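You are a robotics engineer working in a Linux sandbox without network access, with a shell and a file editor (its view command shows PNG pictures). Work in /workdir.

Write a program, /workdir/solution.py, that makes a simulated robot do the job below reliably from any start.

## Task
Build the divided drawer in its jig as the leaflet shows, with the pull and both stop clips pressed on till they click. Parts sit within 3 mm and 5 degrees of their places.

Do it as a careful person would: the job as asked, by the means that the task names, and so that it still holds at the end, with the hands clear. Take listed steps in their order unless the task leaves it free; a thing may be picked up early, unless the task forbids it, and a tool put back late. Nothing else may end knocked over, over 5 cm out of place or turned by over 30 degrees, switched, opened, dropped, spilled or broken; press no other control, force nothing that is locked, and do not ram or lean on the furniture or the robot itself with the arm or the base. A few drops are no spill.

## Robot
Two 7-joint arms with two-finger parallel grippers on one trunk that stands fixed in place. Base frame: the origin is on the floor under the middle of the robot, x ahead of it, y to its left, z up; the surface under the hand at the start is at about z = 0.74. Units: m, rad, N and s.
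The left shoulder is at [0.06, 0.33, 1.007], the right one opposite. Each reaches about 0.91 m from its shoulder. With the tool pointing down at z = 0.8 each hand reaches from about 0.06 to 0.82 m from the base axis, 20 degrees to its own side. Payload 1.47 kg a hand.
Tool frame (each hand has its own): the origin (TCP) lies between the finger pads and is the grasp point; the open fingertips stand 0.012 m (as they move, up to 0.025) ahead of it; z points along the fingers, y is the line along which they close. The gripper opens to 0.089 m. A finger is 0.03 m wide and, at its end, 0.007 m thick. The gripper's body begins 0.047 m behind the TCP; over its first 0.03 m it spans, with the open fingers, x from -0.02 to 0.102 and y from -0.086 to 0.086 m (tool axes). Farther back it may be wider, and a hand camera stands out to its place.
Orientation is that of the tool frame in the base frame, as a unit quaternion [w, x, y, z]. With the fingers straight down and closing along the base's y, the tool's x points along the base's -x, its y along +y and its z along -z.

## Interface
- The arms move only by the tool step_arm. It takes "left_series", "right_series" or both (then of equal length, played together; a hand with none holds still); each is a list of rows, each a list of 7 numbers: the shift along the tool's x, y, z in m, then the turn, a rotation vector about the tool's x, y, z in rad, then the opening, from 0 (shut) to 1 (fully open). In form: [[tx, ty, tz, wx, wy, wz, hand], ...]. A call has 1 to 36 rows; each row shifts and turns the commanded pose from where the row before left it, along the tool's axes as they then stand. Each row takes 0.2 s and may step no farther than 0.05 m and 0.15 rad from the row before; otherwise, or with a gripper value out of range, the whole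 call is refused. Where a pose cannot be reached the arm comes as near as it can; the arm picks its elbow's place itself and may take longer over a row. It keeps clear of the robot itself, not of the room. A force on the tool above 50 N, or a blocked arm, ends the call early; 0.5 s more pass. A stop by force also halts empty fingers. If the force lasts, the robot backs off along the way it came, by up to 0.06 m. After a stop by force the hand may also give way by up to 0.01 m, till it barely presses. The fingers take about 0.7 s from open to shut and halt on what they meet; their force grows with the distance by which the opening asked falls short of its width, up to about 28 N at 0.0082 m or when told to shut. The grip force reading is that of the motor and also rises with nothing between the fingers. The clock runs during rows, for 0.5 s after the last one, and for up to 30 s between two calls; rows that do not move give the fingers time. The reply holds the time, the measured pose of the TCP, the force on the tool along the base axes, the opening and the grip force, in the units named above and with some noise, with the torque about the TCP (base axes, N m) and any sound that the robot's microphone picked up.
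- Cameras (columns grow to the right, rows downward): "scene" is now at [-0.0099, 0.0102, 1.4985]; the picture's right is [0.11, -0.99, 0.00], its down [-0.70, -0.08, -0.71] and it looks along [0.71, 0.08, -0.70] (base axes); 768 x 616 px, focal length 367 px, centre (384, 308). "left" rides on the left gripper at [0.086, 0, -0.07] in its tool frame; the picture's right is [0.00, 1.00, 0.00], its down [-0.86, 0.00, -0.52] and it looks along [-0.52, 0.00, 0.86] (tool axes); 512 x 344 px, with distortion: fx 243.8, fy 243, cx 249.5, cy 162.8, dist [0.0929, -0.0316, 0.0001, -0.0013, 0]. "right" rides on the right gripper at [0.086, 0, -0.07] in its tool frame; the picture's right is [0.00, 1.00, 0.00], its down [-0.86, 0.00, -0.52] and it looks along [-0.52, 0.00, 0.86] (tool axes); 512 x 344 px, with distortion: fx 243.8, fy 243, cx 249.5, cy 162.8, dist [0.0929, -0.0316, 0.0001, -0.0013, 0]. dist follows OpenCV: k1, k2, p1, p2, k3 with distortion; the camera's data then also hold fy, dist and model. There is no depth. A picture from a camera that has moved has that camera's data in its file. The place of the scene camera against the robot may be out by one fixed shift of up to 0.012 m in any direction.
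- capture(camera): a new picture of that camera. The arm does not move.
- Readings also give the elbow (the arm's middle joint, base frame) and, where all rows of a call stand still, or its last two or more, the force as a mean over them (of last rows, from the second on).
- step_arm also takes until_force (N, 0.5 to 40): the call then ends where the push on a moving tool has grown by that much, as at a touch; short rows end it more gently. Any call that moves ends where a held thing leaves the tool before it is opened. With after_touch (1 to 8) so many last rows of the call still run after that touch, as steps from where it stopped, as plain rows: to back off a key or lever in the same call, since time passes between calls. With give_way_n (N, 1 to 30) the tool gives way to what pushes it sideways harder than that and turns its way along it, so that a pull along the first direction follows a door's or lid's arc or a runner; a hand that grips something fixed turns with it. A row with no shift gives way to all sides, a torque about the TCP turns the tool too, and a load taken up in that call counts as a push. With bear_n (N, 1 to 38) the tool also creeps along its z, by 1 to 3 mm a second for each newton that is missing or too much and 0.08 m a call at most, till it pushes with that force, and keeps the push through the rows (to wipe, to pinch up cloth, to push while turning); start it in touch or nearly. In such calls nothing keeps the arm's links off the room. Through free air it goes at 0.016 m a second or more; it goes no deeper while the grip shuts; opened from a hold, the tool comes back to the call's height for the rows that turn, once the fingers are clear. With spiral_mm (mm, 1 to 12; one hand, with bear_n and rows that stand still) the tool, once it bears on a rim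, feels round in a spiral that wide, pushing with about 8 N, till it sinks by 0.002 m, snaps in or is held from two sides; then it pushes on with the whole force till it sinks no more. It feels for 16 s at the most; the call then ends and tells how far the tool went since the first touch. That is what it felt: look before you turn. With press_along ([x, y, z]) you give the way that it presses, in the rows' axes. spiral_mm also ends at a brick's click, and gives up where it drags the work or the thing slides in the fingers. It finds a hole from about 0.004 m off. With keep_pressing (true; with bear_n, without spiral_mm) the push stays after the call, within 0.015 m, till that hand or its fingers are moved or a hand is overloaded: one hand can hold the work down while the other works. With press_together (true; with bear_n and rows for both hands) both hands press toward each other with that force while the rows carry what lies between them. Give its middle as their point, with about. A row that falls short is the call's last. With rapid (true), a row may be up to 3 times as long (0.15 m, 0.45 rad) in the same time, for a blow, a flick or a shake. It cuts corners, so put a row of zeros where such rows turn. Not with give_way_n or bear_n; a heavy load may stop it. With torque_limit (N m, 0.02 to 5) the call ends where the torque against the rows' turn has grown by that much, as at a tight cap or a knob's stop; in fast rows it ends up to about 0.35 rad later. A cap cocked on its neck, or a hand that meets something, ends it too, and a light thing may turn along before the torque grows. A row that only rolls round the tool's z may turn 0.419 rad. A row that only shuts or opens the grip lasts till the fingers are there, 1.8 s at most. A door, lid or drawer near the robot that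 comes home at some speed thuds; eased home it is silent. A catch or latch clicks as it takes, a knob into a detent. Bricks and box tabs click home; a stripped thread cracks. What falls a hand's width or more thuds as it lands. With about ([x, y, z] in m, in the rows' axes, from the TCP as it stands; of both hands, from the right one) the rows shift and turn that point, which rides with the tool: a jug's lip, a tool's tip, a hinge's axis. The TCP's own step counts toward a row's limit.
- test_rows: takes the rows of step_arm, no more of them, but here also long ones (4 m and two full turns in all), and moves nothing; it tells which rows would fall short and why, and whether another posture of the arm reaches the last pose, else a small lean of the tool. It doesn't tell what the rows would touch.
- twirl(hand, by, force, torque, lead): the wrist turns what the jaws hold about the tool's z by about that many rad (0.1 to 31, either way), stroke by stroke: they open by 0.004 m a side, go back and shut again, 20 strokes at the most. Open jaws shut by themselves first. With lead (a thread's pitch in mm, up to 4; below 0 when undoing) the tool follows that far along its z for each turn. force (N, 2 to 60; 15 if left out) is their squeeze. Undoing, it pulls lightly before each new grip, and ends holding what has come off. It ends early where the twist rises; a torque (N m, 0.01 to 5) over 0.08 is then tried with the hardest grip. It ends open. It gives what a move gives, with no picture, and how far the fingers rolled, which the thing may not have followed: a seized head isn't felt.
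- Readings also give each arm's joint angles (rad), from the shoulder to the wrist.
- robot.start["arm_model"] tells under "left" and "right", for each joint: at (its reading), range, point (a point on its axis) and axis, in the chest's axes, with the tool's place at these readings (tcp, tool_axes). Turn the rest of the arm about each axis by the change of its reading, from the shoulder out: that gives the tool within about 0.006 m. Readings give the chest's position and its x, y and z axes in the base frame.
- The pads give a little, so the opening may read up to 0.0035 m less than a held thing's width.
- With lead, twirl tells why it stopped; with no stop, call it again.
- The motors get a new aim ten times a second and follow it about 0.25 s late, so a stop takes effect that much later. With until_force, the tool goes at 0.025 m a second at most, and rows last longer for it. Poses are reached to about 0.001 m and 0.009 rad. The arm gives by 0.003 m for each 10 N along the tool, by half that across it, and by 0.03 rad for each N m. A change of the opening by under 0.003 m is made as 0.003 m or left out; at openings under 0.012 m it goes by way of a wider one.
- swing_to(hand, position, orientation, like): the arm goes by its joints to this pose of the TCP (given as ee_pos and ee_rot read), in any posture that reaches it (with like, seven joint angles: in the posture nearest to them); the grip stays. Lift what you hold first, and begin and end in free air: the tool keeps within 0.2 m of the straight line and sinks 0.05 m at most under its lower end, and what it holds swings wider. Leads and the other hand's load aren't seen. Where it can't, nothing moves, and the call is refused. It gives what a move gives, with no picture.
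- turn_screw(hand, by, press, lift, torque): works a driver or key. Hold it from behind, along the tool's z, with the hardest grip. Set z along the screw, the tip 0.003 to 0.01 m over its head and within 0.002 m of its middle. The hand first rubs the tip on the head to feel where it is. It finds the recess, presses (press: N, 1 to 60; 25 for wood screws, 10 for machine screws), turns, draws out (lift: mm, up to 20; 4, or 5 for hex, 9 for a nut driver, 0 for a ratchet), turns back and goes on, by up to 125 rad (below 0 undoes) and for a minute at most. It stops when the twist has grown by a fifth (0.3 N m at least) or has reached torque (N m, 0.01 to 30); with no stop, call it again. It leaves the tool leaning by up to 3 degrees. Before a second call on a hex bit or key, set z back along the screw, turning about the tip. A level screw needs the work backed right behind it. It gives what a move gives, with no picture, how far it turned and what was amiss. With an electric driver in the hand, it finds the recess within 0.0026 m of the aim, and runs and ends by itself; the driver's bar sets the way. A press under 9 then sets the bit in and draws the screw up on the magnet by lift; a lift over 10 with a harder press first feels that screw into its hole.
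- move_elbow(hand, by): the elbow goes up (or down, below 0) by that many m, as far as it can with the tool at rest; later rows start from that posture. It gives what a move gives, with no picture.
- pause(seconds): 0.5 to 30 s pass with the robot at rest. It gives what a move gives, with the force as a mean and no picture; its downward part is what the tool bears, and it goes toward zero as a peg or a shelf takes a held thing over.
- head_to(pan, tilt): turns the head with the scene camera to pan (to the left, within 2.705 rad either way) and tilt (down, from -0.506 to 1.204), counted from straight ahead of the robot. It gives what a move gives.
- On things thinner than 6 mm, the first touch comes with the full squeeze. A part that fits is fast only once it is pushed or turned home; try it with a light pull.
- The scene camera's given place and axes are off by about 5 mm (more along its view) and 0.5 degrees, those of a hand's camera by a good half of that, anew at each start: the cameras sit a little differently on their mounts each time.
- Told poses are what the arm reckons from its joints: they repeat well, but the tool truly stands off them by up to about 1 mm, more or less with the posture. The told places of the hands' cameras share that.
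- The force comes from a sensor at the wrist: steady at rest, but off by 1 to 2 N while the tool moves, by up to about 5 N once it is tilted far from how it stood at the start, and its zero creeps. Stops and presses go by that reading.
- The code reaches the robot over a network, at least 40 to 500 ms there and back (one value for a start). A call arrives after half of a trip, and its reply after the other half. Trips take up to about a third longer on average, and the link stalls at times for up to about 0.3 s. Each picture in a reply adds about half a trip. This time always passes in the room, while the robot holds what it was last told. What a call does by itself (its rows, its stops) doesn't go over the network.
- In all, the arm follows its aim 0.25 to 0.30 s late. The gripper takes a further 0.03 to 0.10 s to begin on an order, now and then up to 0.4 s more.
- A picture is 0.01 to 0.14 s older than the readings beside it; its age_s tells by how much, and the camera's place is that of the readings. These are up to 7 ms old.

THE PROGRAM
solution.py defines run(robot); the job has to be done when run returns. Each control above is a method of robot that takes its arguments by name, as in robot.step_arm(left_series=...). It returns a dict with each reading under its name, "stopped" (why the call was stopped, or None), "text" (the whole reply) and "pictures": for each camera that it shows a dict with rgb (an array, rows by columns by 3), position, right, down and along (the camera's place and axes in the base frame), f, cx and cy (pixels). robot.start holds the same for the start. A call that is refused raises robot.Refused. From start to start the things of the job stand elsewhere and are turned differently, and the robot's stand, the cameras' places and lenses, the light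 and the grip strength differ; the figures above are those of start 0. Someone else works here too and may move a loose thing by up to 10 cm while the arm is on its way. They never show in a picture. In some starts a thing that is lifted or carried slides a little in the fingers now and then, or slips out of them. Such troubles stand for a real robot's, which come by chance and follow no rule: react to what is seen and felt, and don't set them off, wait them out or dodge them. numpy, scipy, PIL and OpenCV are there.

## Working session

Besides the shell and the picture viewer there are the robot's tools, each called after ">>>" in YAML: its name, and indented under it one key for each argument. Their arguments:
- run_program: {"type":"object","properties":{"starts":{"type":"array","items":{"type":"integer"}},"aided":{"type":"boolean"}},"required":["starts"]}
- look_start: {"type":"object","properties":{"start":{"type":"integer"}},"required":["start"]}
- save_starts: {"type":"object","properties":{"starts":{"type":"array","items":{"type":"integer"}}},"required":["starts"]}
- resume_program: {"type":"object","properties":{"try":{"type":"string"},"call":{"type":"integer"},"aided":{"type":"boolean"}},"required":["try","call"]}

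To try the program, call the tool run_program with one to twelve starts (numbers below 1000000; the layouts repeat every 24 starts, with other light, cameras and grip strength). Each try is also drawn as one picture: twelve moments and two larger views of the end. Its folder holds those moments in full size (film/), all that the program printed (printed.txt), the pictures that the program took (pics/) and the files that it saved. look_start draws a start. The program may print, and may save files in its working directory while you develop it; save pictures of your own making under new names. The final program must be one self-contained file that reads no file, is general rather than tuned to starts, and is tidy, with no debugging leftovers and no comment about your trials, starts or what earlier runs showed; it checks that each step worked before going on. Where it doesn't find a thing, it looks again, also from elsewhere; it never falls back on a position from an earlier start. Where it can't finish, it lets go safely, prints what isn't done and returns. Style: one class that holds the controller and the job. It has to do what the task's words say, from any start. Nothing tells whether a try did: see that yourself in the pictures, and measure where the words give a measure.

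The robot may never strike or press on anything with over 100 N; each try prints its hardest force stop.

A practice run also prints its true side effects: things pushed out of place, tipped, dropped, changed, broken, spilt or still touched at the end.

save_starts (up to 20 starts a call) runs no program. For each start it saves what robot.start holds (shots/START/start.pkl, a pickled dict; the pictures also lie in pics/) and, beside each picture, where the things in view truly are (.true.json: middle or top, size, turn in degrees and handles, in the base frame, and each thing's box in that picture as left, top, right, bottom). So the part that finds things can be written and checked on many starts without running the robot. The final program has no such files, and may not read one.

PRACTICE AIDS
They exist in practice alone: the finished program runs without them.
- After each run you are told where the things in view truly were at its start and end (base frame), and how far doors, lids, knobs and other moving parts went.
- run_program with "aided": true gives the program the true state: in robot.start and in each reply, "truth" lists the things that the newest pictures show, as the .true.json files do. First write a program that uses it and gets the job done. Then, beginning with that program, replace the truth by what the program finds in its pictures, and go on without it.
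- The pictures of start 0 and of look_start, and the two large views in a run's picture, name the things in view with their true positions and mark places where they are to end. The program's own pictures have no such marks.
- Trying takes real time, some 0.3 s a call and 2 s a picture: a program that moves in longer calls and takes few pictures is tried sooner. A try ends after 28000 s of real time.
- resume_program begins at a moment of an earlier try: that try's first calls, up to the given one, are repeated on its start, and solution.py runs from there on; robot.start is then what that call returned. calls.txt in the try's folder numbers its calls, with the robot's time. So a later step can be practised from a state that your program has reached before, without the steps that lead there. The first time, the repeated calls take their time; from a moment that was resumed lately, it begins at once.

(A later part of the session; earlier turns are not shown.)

```bash
cd /workdir && cat /tmp/n0.txt /tmp/n1.txt | cut -c1-330; grep -E "CALIB|^  S" runs/023_start204/log.txt | cut -c1-150; awk '/MOVE back/{f=1} f' runs/023_start204/log.txt | sed -n '1,80p' | grep -vE "rss" | cut -c1-170 | sed 's/  */ /g' | awk 'NR>10'
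```

```text
0 17 49s blue bin R30>30w50@40,-437; left clip R-34>65w24@118,-331 tilt119>20>0; right clip L-34>65w24@-132,-369 tilt119>20>0
2 17 19s left clip R0>0w24@-120,-218 tilt119>119>119; left clip R54>-40w24@-110,-238 tilt119>25>0; right clip R59>-40w24@-50,-481 tilt119>20>0
4 18 39s green bin R30>30w50@-41,-442; left clip R20skew>20w24@-110,-203 tilt119>119>119; left clip R59>-35w24@-99,-229 tilt119>25>0; right clip L59>-40w24@-173,-130 tilt119>20>0
6 17 62s yellow bin R30>30w50@150,-247; left clip L-29>65w24@140,264 tilt119>25>0; right clip R59>-40w24@151,-390 tilt119>20>0
8 18 87s left clip R40>40w32@-106,-362 tilt119>119>119; green bin R55skew>55w50@-175,82; left clip R59>-40w24@-99,-390 tilt119>20>0; right clip R59>-40w24@-113,-500 tilt119>20>0
10 16 24s left clip L59>-40w24@-190,39 tilt119>20>0; right clip R-34>65w24@180,-304 tilt119>20>0
12 17 62s green bin R30>30w50@-121,-272; left clip R59>-35w24@-100,-228 tilt119>25>0; right clip R59>-40w24@-129,-290 tilt119>20>0
14 18 32s left clip L0>0w24@-139,-242 tilt119>119>119; left clip L-34>65w24@-132,-269 tilt119>20>0; right clip R0>0w24@-69,-442 tilt119>119>119; right clip R59>-40w24@-59,-420 tilt119>20>0
16 17 16s left clip L0>0w24@-168,-111 tilt119>119>119; left clip L59>-40w24@-180,-99 tilt119>20>0; right clip R-34>65w24@-110,-524 tilt119>20>0
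18 20 36s green bin R45>45w50@-61,-433; blue bin R55>55w50@-61,-458; left clip R0>0w24@-110,-208 tilt119>119>119; left clip R59>-35w24@-99,-229 tilt119>25>0; right clip R10>10w32@-103,-201 tilt119>119>119; right clip R-34>65w24@-122,-231 tilt119>20>0
20 17 23s left clip R0>0w24@89,-438 tilt119>119>119; left clip R-34>65w24@90,-464 tilt119>20>0; right clip R54>-40w24@-92,-500 tilt119>25>0
22 16 114s left clip L-39>55w24@96,230 tilt119>25>0; right clip R-34>65w24@-40,-516 tilt119>20>0
1 17 90s left clip L0>0w24@-168,-90 tilt119>119>119; left clip L59>-40w24@110,243 tilt119>20>0; right clip R-34>65w24@250,-376 tilt119>20>0
3 18 29s left clip R45>45w14@-111,-247 tilt119>119>119; left clip R59>-40w24@-99,-260 tilt119>20>0; right clip L0>0w24@-128,-231 tilt119>119>119; right clip L59>-40w24@-140,-219 tilt119>20>0
5 17 98s pull R30>30w42@-110,-215; left clip L59>-40w24@-110,223 tilt119>20>0; right clip R-34>65w24@-132,-369 tilt119>20>0
7 17 55s left clip R-39>55w24@-120,-254 tilt119>25>0; right clip R0>0w24@-39,-438 tilt119>119>119; right clip R54>-40w24@-22,-450 tilt119>25>0
9 18 34s blue bin R55skew>55w50@-110,-281; left clip R0>0w14@-101,-199 tilt119>119>119; left clip R-34>65w24@-122,-231 tilt119>20>0; right clip R-34>65w24@-92,-429 tilt119>20>0
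11 18 50s blue bin R45>45w50@-110,-261; left clip R30>30w22@-116,-213 tilt119>119>119; left clip R-39>55w24@-110,-234 tilt119>25>0; right clip R59>-40w24@-129,-300 tilt119>20>0
13 19 49s green bin R45>45w50@-119,-259; blue bin R10>10w50@-110,-259; left clip L40>40w32@-161,72 tilt119>119>119; left clip L59>-40w24@-211,100 tilt119>20>0; right clip L-34>65w24@-181,-28 tilt119>20>0
15 19 97s green bin R0>0w50@-120,-260; yellow bin R20>20w50@-62,-440; pull R30>30w42@-113,-214; left clip L59>-40w24@-110,223 tilt119>20>0; right clip L-34>65w24@-144,-220 tilt119>20>0
17 18 46s blue bin R40>40w50@-110,-258; left clip R0>0w32@-108,-214 tilt119>119>119; left clip R-39>60w24@-137,-210 tilt119>20>0; right clip R-34>65w24@-132,-241 tilt119>20>0
CALIB left 0.94 [-1.6  3.4  1.6] [ 0.1  0.1 -0.1]
CALIB right 0.99 [-1.8 -0.2  1.8] [ 0.  -0.  -0.2]
  S back at [650. 344. 778.] yaw 179.9 tilt 0.0 | truth-est [0.2 1.4 0. ] yaw 0.0 tilt 0
  S front at [650. 394. 778.] yaw -0.2 tilt 0.0 | truth-est [-0.1  1.3  0. ] yaw 0.0 tilt 0
  S left side at [ 660. -289.  774.] yaw 179.9 tilt 0.0 | truth-est [-0.   0.7 -0.5] yaw 0.0 tilt 0
  S right side at [ 660. -336.  774.] yaw 180.0 tilt 0.0 | truth-est [ 0.2  0.5 -0.5] yaw 0.0 tilt 0
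  S right short divider at [ 655. -243.  765.] yaw -0.1 tilt 0.0 | truth-est [0.2 0.8 0. ] yaw 0.0 tilt 0
  S left short divider at [655. 201. 765.] yaw 179.9 tilt 0.0 | truth-est [-0.   0.9  0. ] yaw 0.0 tilt 0
  S far long divider at [650. 294. 765.] yaw 179.9 tilt 0.0 | truth-est [0.1 1.  0. ] yaw 0.0 tilt 0
  S near long divider at [650. 247. 765.] yaw 179.9 tilt 0.0 | truth-est [0.3 1.1 0. ] yaw 0.0 tilt 0
  S green bin at [ 843. -455.  762.] yaw 25.8 tilt 0.0 | truth-est [0.8 1.3 0. ] yaw -154.0 tilt 0
  S yellow bin at [ 565. -568.  762.] yaw -124.2 tilt 0.0 | truth-est [-0.   1.1  0. ] yaw 56.0 tilt 0
  S blue bin at [ 560. -409.  762.] yaw 40.6 tilt 0.0 | truth-est [0.1 0.6 0. ] yaw -139.0 tilt 0
  S pull at [ 474. -458.  747.] yaw -89.2 tilt 0.0 | truth-est [-0.3  0.4  0. ] yaw -89.0 tilt 0
  S left clip at [ 514. -188.  750.] yaw -14.8 tilt 119.0 | truth-est [ 0.7  0.9 -0.3] yaw -14.0 tilt 119
  S right clip at [ 454. -287.  750.] yaw -0.5 tilt 119.0 | truth-est [ 0.6  0.2 -0.3] yaw 0.0 tilt 119
120 step_ l 3 t306 [606.8 342.3 811. ] F [-0.5 0.7 0.1] w16.0 
122 step_ l 5 t308 [607. 341.2 844.3] F [-0.7 -0.3 -2.3] w16.0 {'until_force': 15} T [ 3. -3. 5.]
123 step_ l 5 t310 [606.6 342.3 912. ] F [-0.9 -0.1 -2.3] w16.0 
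124 step_ l 2 t312 [577.3 346.3 932.5] F [-0.5 -0.1 -2.2] w16.0 
125 step_ l 8 t314 [648. 307.8 952.2] F [-0.5 0.1 -1.5] w16.0 
126 step_ l 15 t317 [752.9 25. 911.9] F [-0.9 0. 0. ] w16.0 
127 swing l 0 t319 [752.5 24.1 911.8] F [-0.7 -0.6 0.5] w16.0 
128 step_ l 2 t320 [752.8 24.3 911.3] F [-0.6 -0.6 0.1] w16.0 
129 step_ l 6 t322 [756.8 21.4 850.8] F [-1.8 -1.4 4.6] w16.0 
HELD back slide [-12.4 -0.1 12.3] [-0. 0.5 0. ] at [756. -22. 801.] yaw 89.5 tilt 0.9 | truth-est [ 1.6 4.7 -7.1] yaw -91.0 tilt 2
131 step_ l 3 t324 [757.1 22.6 849.1] F [-1.2 -0.6 0.8] w16.0 
132 step_ l 3 t325 [756.9 21.5 849.1] F [-0.7 -0.4 0. ] w16.0 
133 step_ l 13 t327 [756.2 21.3 847.5] F [-1.2 -0.1 1.7] w16.0 {'until_force': 3} STOP:touch T [26. 0. 14.]
134 step_ l 1 t328 [756.9 20.9 849.1] F [-1.2 -0.9 -0.1] w16.0 
135 step_ l 3 t329 [758.2 21.4 849.2] F [-2.2 -1. 0. ] w16.0 
136 step_ l 13 t331 [757.9 22.1 848.8] F [-1. -0.5 1.6] w16.0 {'until_force': 3} STOP:touch T [ 21. 4. -10.]
137 step_ l 1 t332 [759. 21.5 850. ] F [-2.5 -0.4 0.6] w16.0 
138 step_ l 3 t334 [757.9 20.9 849.7] F [-0.7 -0.3 0.4] w16.0 
139 step_ l 3 t335 [757.1 22.3 849.6] F [ 0.1 -0.7 0.4] w16.0 
140 step_ l 3 t337 [754.6 22.7 849.5] F [ 0.1 -0.5 0.2] w16.0 
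141 step_ l 3 t338 [755.3 21.9 849.8] F [-0.2 -0.6 0.3] w16.0 
142 step_ l 14 t340 [755.3 21.9 846. ] F [-0.3 0. 2.5] w16.0 {'until_force': 3} STOP:touch T [17. -2. -3.]
143 step_ l 1 t341 [754.1 21.8 848.3] F [-0.6 -0.5 -0.1] w16.0 
144 step_ l 3 t343 [757.4 20.2 850. ] F [-1.5 -0.5 0.3] w16.0 
145 step_ l 3 t345 [757.5 21.5 848.9] F [-1.4 -0.8 0.4] w16.0 
146 step_ l 3 t346 [757.9 20.3 848.6] F [-1.1 -0.3 0.3] w16.0 
147 step_ l 3 t348 [756.4 20.5 848.6] F [-0.4 -0.5 -0.1] w16.0 
148 step_ l 13 t350 [756.5 20.3 847. ] F [-0.9 -0.3 1.8] w16.0 {'until_force': 3} STOP:touch T [26. 0. 10.]
149 step_ l 1 t350 [756.3 20.3 849.9] F [ 0.5 -0.9 0.2] w16.0 
HELD back slide [-5.2 -0. 5.4] [-0. 3. 0.] at [756. -24. 794.] yaw 89.9 tilt 2.7 | truth-est [ 0.9 8.3 -3.1] yaw -90.0 tilt 4
151 step_ l 3 t352 [756.5 22.5 857.1] F [-0.4 -0.6 -0.1] w16.0 
152 step_ l 3 t354 [757.2 22.3 856.7] F [-0.6 -0.6 -0.5] w16.0 
153 step_ l 13 t357 [757.5 23. 848.2] F [-1.1 -0.2 1.8] w16.0 {'until_force': 3} STOP:touch T [17. -4. 7.]
154 step_ l 6 t358 [757.5 23. 847.2] F [-1.4 0.1 0.4] w16.0 {'until_force': 8} STOP:touch T [21. -4. 13.]
155 step_ l 2 t359 [758.5 22.4 857.2] F [-0.6 -0.6 -0.4] w16.0 
156 step_ l 3 t360 [758.2 20.3 857.8] F [-0.7 -0.7 -0.2] w16.0 
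157 step_ l 3 t362 [758.2 20.5 856.5] F [-0.7 -0.6 -0.3] w16.0 
158 step_ l 13 t365 [758. 20.2 847.5] F [-1.3 -0.3 2. ] w16.0 {'until_force': 3} STOP:touch T [27. -4. 8.]
159 step_ l 5 t366 [758.2 20.6 846.6] F [-0.4 -0.4 0.7] w16.0 {'until_force': 8} STOP:touch T [25. -7. 7.]
160 step_ l 2 t368 [758.3 20.3 855.8] F [-0.5 -0.4 -0.4] w16.0 
161 step_ l 3 t369 [756.2 20.3 857.1] F [-0.6 -0.6 -0.3] w16.0 
162 step_ l 14 t373 [756.2 19.9 846.5] F [-0.6 -0.7 2. ] w16.0 {'until_force': 3} STOP:touch T [ 22. -10. 1.]
163 step_ l 5 t374 [756.5 19.9 846.4] F [-0.6 -0.6 2.1] w16.0 {'until_force': 8} STOP:touch T [18. -7. 6.]
164 step_ l 2 t375 [755.7 20.9 855.7] F [-0.6 -0.6 -0.1] w16.0 
165 step_ l 3 t377 [757.5 22.3 856.4] F [-0.4 -0.4 -0.2] w16.0 
166 step_ l 3 t378 [757.9 22.6 856.9] F [-1.6 -0.8 -0.4] w16.0 
167 step_ l 14 t381 [758.3 22.1 847.8] F [-1.1 -0.5 1.6] w16.0 {'until_force': 3} STOP:touch T [22. -1. 3.]
168 step_ l 5 t383 [758.4 22.4 846.7] F [-1.1 -0.3 0.7] w16.0 {'until_force': 8} STOP:touch T [23. 1. 8.]
169 step_ l 2 t384 [759.7 22.6 858.3] F [-0.7 -0.7 0.2] w16.0 
HELD back slide [-13. 0.2 14.6] [-0. -4. 0.] at [761. -16. 778.] yaw 90.0 tilt 3.7 | truth-est [-0.6 1.7 21.6] yaw -91.0 tilt 3
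171 step_ l 4 t386 [756.9 23.5 877.2] F [-0.7 -0.5 -0. ] w16.0 
172 step_ l 3 t387 [755.9 23.5 876.3] F [-0.5 -0.8 -0.1] w16.0 
173 step_ l 13 t390 [756.1 23.1 863.3] F [-0.6 -0.6 -0.1] w16.0 {'until_force': 3} T [35. -6. 7.]
174 step_ l 4 t392 [756.3 24. 852.3] F [-0.3 -0.7 0. ] w16.0 {'until_force': 8} T [37. -3. 5.]
175 step_ l 3 t393 [756. 23.2 852.4] F [-0.5 -0.4 1.6] w31.6 
176 step_ l 5 t395 [755.9 23.8 886.9] F [-0.5 -0.7 1.9] w31.6 
177 step_ l 3 t396 [756. 23.8 886.9] F [-0.4 -0.7 1.9] w60.5 
SEATED back score 0.80 mis 1.46 at [757. -20. 781.] yaw 89.9 tilt 0.0 | truth-est [-1.2 5.5 8. ] yaw -90.0 tilt 3 t396
179 swing l 0 t399 [ 696.2 327.1 1022.7] F [-1. -0.6 1.2] w60.5 
180 swing l 0 t401 [ 463.6 525.7 1084.3] F [-1. -0.4 0.4] w60.5 
181 swing l 0 t403 [ 200.6 550.1 1051.9] F [-0.1 -0.4 -0.1] w60.5 
MOVE front L0
```

```bash
cd /workdir && grep -E "CALIB|SURVEY" runs/023_start209/log.txt; awk '/MOVE front/{f=1} f' runs/023_start209/log.txt | sed -n '1,200p' | grep -E "HELD|LOOK|until|SETB" | cut -c1-170 | sed 's/  */ /g; s/step_ l [0-9]* t[0-9]*//; s/w1[56].[0-9] {.until_force.: //; s/STOP:touch/S/' | head -48; cat runs/02[03]*/log.txt | grep -A1 "is_seated\|seat:" | grep SEATED | awk '{for(i=1;i<=NF;i++) if($i=="mis") print $(i+1), $(i-1), $2,$3}' | sort -n | tail -12 | tr '\n' ';'
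```

```text
CALIB left 0.98 [-0.5 -2.4  2.3] [ 0.2 -0.1  0.1]
CALIB right 0.97 [-0.6  0.2 -1.6] [ 0.2 -0.  -0.2]
SURVEY jig [ 661.3 -118.3  740. ] 0.1 t311
LOOK front 1 score 2.06 moved [ 0.7 1.5 -0. ] at [652. 297. 778.] yaw 0.1 tilt 0.0 | truth-est [-2.1 -2.5 -0. ] yaw 0.0 tilt 0
LOOK front 2 score 2.10 moved [-0. -0. 0.] at [652. 297. 778.] yaw 0.1 tilt 0.0 | truth-est [-2.1 -2.5 -0. ] yaw 0.0 tilt 0
184  [651.8 297.8 806.1] F [-0.2 -0.1 -0.1] w31.6 {'until_force': 6} T [ 1. -4. 0.]
188  [652.1 298.5 841.2] F [-0.4 -0.1 -2.5] 15} T [ 1. -6. 0.]
HELD front slide [ 0. 0. -0.] [ 0. -0. 0.] at [ 564. -118. 815.] yaw -89.8 tilt 0.2 | truth-est [-0.7 1.1 0.3] yaw -90.0 tilt 1
195  [ 564.9 -118.2 822.5] F [-0.2 0. -1.9] 3} S T [ 7. -6. -3.]
200  [ 563.1 -117.6 821.8] F [ 0.2 0.1 -1.6] 3} S T [17. -5. 3.]
204  [ 564.9 -118.8 821.7] F [-0.3 -0.8 -1.9] 3} S T [ 4. -2. 1.]
209  [ 564.8 -118.1 820.9] F [-0.6 -0.1 -2.5] 3} S T [ 2. -7. -1.]
HELD front slide [ 0. -0. 1.5] [0. 2.5 0. ] at [ 563. -119. 797.] yaw -90.0 tilt 2.1 | truth-est [0.1 2.5 2.1] yaw -90.0 tilt 1
216  [ 563.8 -119.4 816.6] F [-0.5 0.1 -1.7] 3} T [-5. -5. -1.]
217  [ 564. -119.4 816.6] F [-0.6 -0.4 -2. ] 8} S T [-5. -9. 0.]
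220  [ 563.5 -116.8 816.8] F [-0.6 0.6 0.1] 3} T [-32. 0. -6.]
221  [ 563.5 -116.6 816.4] F [-0.4 0. 0.4] 8} S T [12. -3. 1.]
224  [ 564.3 -116.3 816.9] F [-1.3 0.3 -2.1] 3} S T [ 2. 0. -5.]
225  [ 564.3 -116.8 816.8] F [-1. 0.3 -1.7] 8} S T [-3. 0. -4.]
231  [ 563.3 -120. 816.1] F [-0.9 0.1 0.7] 3} T [16. -5. 5.]
232  [ 563.3 -120. 816.1] F [-0.8 0.3 0.1] 8} S T [-19. -7. -1.]
HELD front slide [0. 0. 0.] [-0. 0. -0.] at [ 562. -119. 799.] yaw -89.7 tilt 0.2 | truth-est [-1.2 3. 1. ] yaw -90.0 tilt 3
238  [ 564.3 -118.7 816.5] F [-1.1 -0.3 -2.2] 3} S T [ 0. -2. -9.]
239  [ 564.4 -119. 816.5] F [-1.6 0.3 -2. ] 8} S T [-2. -3. -6.]
245  [ 562.1 -118.2 822. ] F [ 1.5 0. -2.4] 3} S T [ -2. -23. 18.]
250  [ 565.6 -117.8 819.3] F [-1.2 0.3 -2.1] 3} S T [ 0. -2. -9.]
251  [ 565.4 -118.5 816.7] F [-1. 0.2 -2. ] 8} S T [ 0. -3. -2.]
257  [ 564.4 -116.7 816.7] F [-1.2 0.2 -1.2] 3} T [19. -1. -5.]
258  [ 564.4 -116.9 816.4] F [-0.7 0. -1.7] 8} S T [17. -2. -3.]
HELD front slide [-0. -0. 0.] [-0. 0. 0.] at [ 564. -118. 798.] yaw -89.9 tilt 0.2 | truth-est [-0.3 2.5 2.6] yaw -90.0 tilt 3
263  [ 564.6 -120.1 816.7] F [-1.1 0.4 -1.4] 3} T [-10. -6. -3.]
264  [ 564.6 -120.5 816.5] F [-1.4 0.6 -0.5] 8} S T [-15. 1. -2.]
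267  [ 562.9 -116.2 818.8] F [ 1.3 -0.2 -3.1] 3} S T [ 6. -15. 13.]
268  [ 563.1 -116.7 816.4] F [ 0.5 -0.1 -2. ] 8} S T [ -2. -12. 0.]
272  [ 566.9 -116.8 820.5] F [-0.5 0.2 -2.1] 3} S T [-10. -5. -3.]
273  [ 566.8 -116.7 819.9] F [-0.6 -0.1 -1.9] 8} S T [ 9. -9. -3.]
279  [ 562.6 -119.7 823.1] F [ 0.3 -0.2 -2.5] 3} S T [ 4. -9. 5.]
HELD front slide [ 0. 0. -0.] [-0. 1. -0.] at [ 561. -121. 799.] yaw -90.4 tilt 1.2 | truth-est [-0.4 2.8 1.9] yaw -90.0 tilt 2
285  [ 565.7 -120.3 821.2] F [-0.9 -0.2 -2.1] 3} S T [ -6. 2. -12.]
286  [ 565.1 -122.4 815.3] F [-0.7 -0.9 0.2] 8} S T [ 2. -5. -7.]
290  [ 563.3 -117. 817.4] F [-0.1 -0.6 -0.9] 3} S T [ 19. -12. -6.]
291  [ 563.2 -117.1 816.3] F [-0.3 -0.3 -1.2] 8} S T [19. -6. -2.]
297  [ 564.6 -117.4 816. ] F [-1.4 -0.3 -2.2] 3} S T [ 7. -1. -5.]
298  [ 564.7 -117.4 816. ] F [-1.3 0. -2.5] 8} S T [ 5. 1. -4.]
302  [ 563.5 -121.1 815.9] F [ 0.1 -1. 0.1] 3} T [-11. -11. 11.]
303  [ 563. -121.9 815.3] F [ 1. -3.4 -0.7] 8} S T [ -9. -13. 12.]
HELD front slide [-0. 0. 0.] [ 0. -1. 0.] at [ 563. -118. 799.] yaw -90.1 tilt 1.8 | truth-est [-0.9 3. 2.3] yaw -90.0 tilt 3
308  [ 565.2 -120.4 818.9] F [ 0. -1.4 -1.1] 3} S T [19. -6. -5.]
309  [ 564.5 -121.1 815.7] F [-0.5 -2.7 -1.3] 8} S T [ 3. -5. 2.]
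315  [ 562.9 -115.8 815.9] F [ 0.6 -0.3 -2.4] 3} S T [ 3. -15. -7.]
316  [ 563. -115.7 815.9] F [-0.2 -0.1 -2.1] 8} S T [ 4. -10. 0.]
0.60 1.56 front score;0.61 1.74 right clip;0.61 1.81 right short;0.63 2.68 green bin;0.64 2.86 green bin;0.65 1.79 yellow bin;0.70 1.98 green bin;0.71 1.88 front score;0.74 1.44 left short;0.82 1.20 back score;1.14 1.99 right clip;1.46 0.80 back score;
```

```bash
cat /tmp/bash_jobs.1000/43b3c5b89c67/stdout /tmp/bash_jobs.1000/43b3c5b89c67/stderr | sed 's/w24//g'
```

```text
0 17 49s;1 17 90s;2 17 19s;3 18 29s;4 18 39s;5 17 98s;6 17 62s;7 17 55s;8 18 87s;9 18 34s;10 16 24s;11 18 50s;12 17 62s;13 19 49s;14 18 32s;15 19 97s;16 17 16s;17 18 46s;18 20 36s;19 18 62s;20 17 23s;21 18 52s;22 16 114s;23 17 24s;0 J0.61,0.08 l(129,-305) R-34>65 h45 n44 rim334 ov0; l(130,-309) R40 h108 n82 rim304 ov0; r(-164,-375) L-34>65 h45 n77 rim55 ov0; r(-119,-389) L20 h108 n58 rim105 ov0
1 J0.41,-0.02 l(-178,-94) L0>0 h45 n48 rim45 ov0; l(-169,-89) L59>-40 h155 n70 rim55 ov20; l(110,220) L0 h132 n45 rim304 ov6; r(278,-408) R-34>65 h45 n51 rim184 ov0; r(250,-399) R0 h108 n46 rim214 ov4
2 J0.66,-0.02 l(-180,-159) R0>0 h50 n32 rim45 ov0; l(-119,-219) R54>-40 h54 n48 rim105 ov0; l(-119,-219) L10 h108 n83 rim75 ov0; r(-28,-468) R59>-40 h45 n56 rim195 ov0; r(-29,-469) R10 h108 n52 rim195 ov0
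3 J0.46,0.03 l(-78,-185) R45>45w14 h86 n25 rim115 ov0; l(-109,-239) R59>-40 h55 n86 rim115 ov0; l(-109,-239) L0 h108 n63 rim115 ov0; r(-175,-218) L0>0 h45 n23 rim45 ov0; r(-129,-229) L59>-40 h45 n53 rim95 ov0; r(-119,-229) L0 h108 n53 rim105 ov0
4 J0.61,0.03 l(-141,-60) R20skew>20 h104 n41 rim85 ov0; l(-109,-209) R59>-35 h54 n49 rim115 ov0; l(-109,-209) L0 h186 n87 rim75 ov0; r(-154,-128) L59>-40 h45 n51 rim65 ov0; r(-149,-129) R0 h108 n49 rim75 ov5
5 J0.66,-0.02 l(-146,-122) L59>-40 h130 n65 rim75 ov17; l(-109,200) L10 h108 n39 rim115 ov9; r(-197,-342) R-34>65 h45 n49 rim25 ov0; r(-119,-389) R10 h108 n54 rim105 ov0
6 J0.51,-0.02 l(-200,-124) L-29>65 h105 n80 rim25 ov0; l(140,240) L0 h108 n48 rim304 ov3; r(151,-413) R59>-40 h45 n49 rim314 ov0; r(140,-409) R0 h108 n46 rim304 ov4
7 J0.46,0.03 l(-131,-232) R-39>55 h56 n48 rim95 ov0; l(-119,-229) L0 h192 n69 rim105 ov0; r(-43,-436) R0>0 h45 n19 rim185 ov0; r(-39,-439) R54>-40 h45 n45 rim185 ov0; r(-39,-439) R0 h138 n53 rim185 ov0
8 J0.71,0.08 l(147,-160) R40>40w32 h98 n40 rim125 ov0; l(-99,-359) R59>-40 h45 n52 rim115 ov0; l(-109,-369) L30 h108 n89 rim75 ov0; r(-88,-499) R59>-40 h45 n77 rim135 ov0; r(-89,-499) R40 h108 n59 rim135 ov0
9 J0.71,-0.07 l(-26,-183) R0>0w14 h56 n21 rim125 ov0; l(-99,-199) R-34>65 h142 n58 rim115 ov6; l(-109,-209) R40 h111 n83 rim65 ov0; r(135,-502) R-34>65 h45 n61 rim145 ov0; r(-79,-449) R20 h108 n51 rim145 ov4
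10 J0.46,-0.07 l(-180,55) L59>-40 h45 n50 rim45 ov0; l(-169,50) L10 h108 n78 rim55 ov0; r(180,-284) R-34>65 h45 n51 rim284 ov0; r(180,-279) R0 h108 n39 rim284 ov5
11 J0.71,-0.07 l(81,-179) R30>30w22 h98 n33 rim115 ov0; l(-109,-209) R-39>55 h56 n46 rim115 ov0; l(-109,-209) R40 h112 n81 rim65 ov0; r(-175,-277) R59>-40 h54 n53 rim45 ov0; r(-139,-279) R20 h108 n44 rim85 ov9
12 J0.66,-0.02 l(-145,-167) R59>-35 h58 n49 rim75 ov0; l(-109,-209) L10 h108 n82 rim75 ov0; r(-205,-267) R59>-40 h45 n50 rim15 ov0; r(-139,-269) R10 h108 n50 rim85 ov1
13 J0.71,0.03 l(-141,28) L40>40w32 h133 n56 rim55 ov0; l(-149,80) L59>-40 h62 n51 rim25 ov0; l(-199,80) L20 h109 n54 rim25 ov0; r(-171,-41) L-34>65 h45 n69 rim55 ov0; r(-159,-39) R30 h108 n58 rim65 ov0
14 J0.46,0.03 l(-149,-236) L0>0 h45 n26 rim75 ov0; l(-139,-239) L-34>65 h56 n76 rim85 ov0; l(-119,-289) L0 h156 n79 rim105 ov0; r(-69,-440) R0>0 h45 n29 rim155 ov0; r(-69,-439) R59>-40 h53 n49 rim155 ov0; r(-69,-439) R0 h108 n56 rim155 ov0
15 J0.71,0.08 l(-169,-64) L59>-40 h155 n73 rim55 ov0; l(-109,200) L20 h109 n40 rim115 ov9; r(-199,-181) L-34>65 h45 n48 rim25 ov0; r(-119,-219) L30 h108 n38 rim105 ov12
16 J0.66,0.08 l(-183,-113) L0>0 h45 n30 rim45 ov0; l(-169,-109) L59>-40 h45 n77 rim55 ov0; l(-159,-109) L10 h108 n82 rim65 ov0; r(-115,-499) R-34>65 h45 n51 rim105 ov0; r(-109,-499) R20 h108 n50 rim115 ov4
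17 J0.66,-0.12 l(-143,-136) R0>0w32 h98 n35 rim85 ov0; l(-109,-209) R-39>60 h61 n77 rim115 ov0; l(-109,-209) R20 h108 n63 rim115 ov0; r(-175,-202) R-34>65 h45 n49 rim45 ov0; r(-119,-219) R10 h108 n50 rim105 ov0
18 J0.66,-0.12 l(-142,-158) R0>0 h98 n53 rim85 ov0; l(-109,-209) R59>-35 h54 n48 rim115 ov0; l(-109,-209) R20 h108 n65 rim115 ov0; r(-11,-180) R10>10w32 h80 n25 rim125 ov0; r(-99,-199) R-34>65 h129 n57 rim115 ov0; r(-109,-209) R10 h108 n49 rim115 ov1
19 J0.71,-0.02 l(-179,-226) R59>-40 h55 n50 rim45 ov0; l(-139,-239) L20 h108 n85 rim75 ov0; r(-190,-386) R-39>55 h45 n69 rim35 ov0; r(-119,-399) R20 h108 n48 rim105 ov7
20 J0.56,0.03 l(97,-440) R0>0 h45 n21 rim300 ov0; l(90,-439) R-34>65 h45 n48 rim300 ov0; l(90,-439) R20 h108 n77 rim300 ov0; r(-184,-493) R54>-40 h45 n46 rim45 ov0; r(-109,-489) R0 h108 n61 rim115 ov0
21 J0.66,-0.02 l(86,-181) R30>36w27 h87 n34 rim115 ov0; l(-109,-209) R59>-40 h45 n69 rim115 ov0; l(-109,-209) R30 h110 n81 rim75 ov0; r(-190,-402) R59>-40 h45 n67 rim35 ov0; r(-119,-399) R10 h108 n56 rim105 ov0
22 J0.46,0.03 l(-193,33) L-39>55 h133 n65 rim35 ov11; l(120,230) L0 h120 n33 rim304 ov5; r(-42,-535) R-34>65 h45 n51 rim185 ov0; r(-39,-539) R0 h108 n61 rim185 ov0
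23 J0.61,-0.07 l(-188,-40) L-34>65 h45 n53 rim35 ov0; l(-179,-39) L10 h108 n79 rim45 ov0; r(-89,-371) R59>-40 h45 n45 rim115 ov0; r(-109,-399) R0 h120 n54 rim115 ov0

real	11m24.979s
user	20m37.158s
sys	0m1.709s
```

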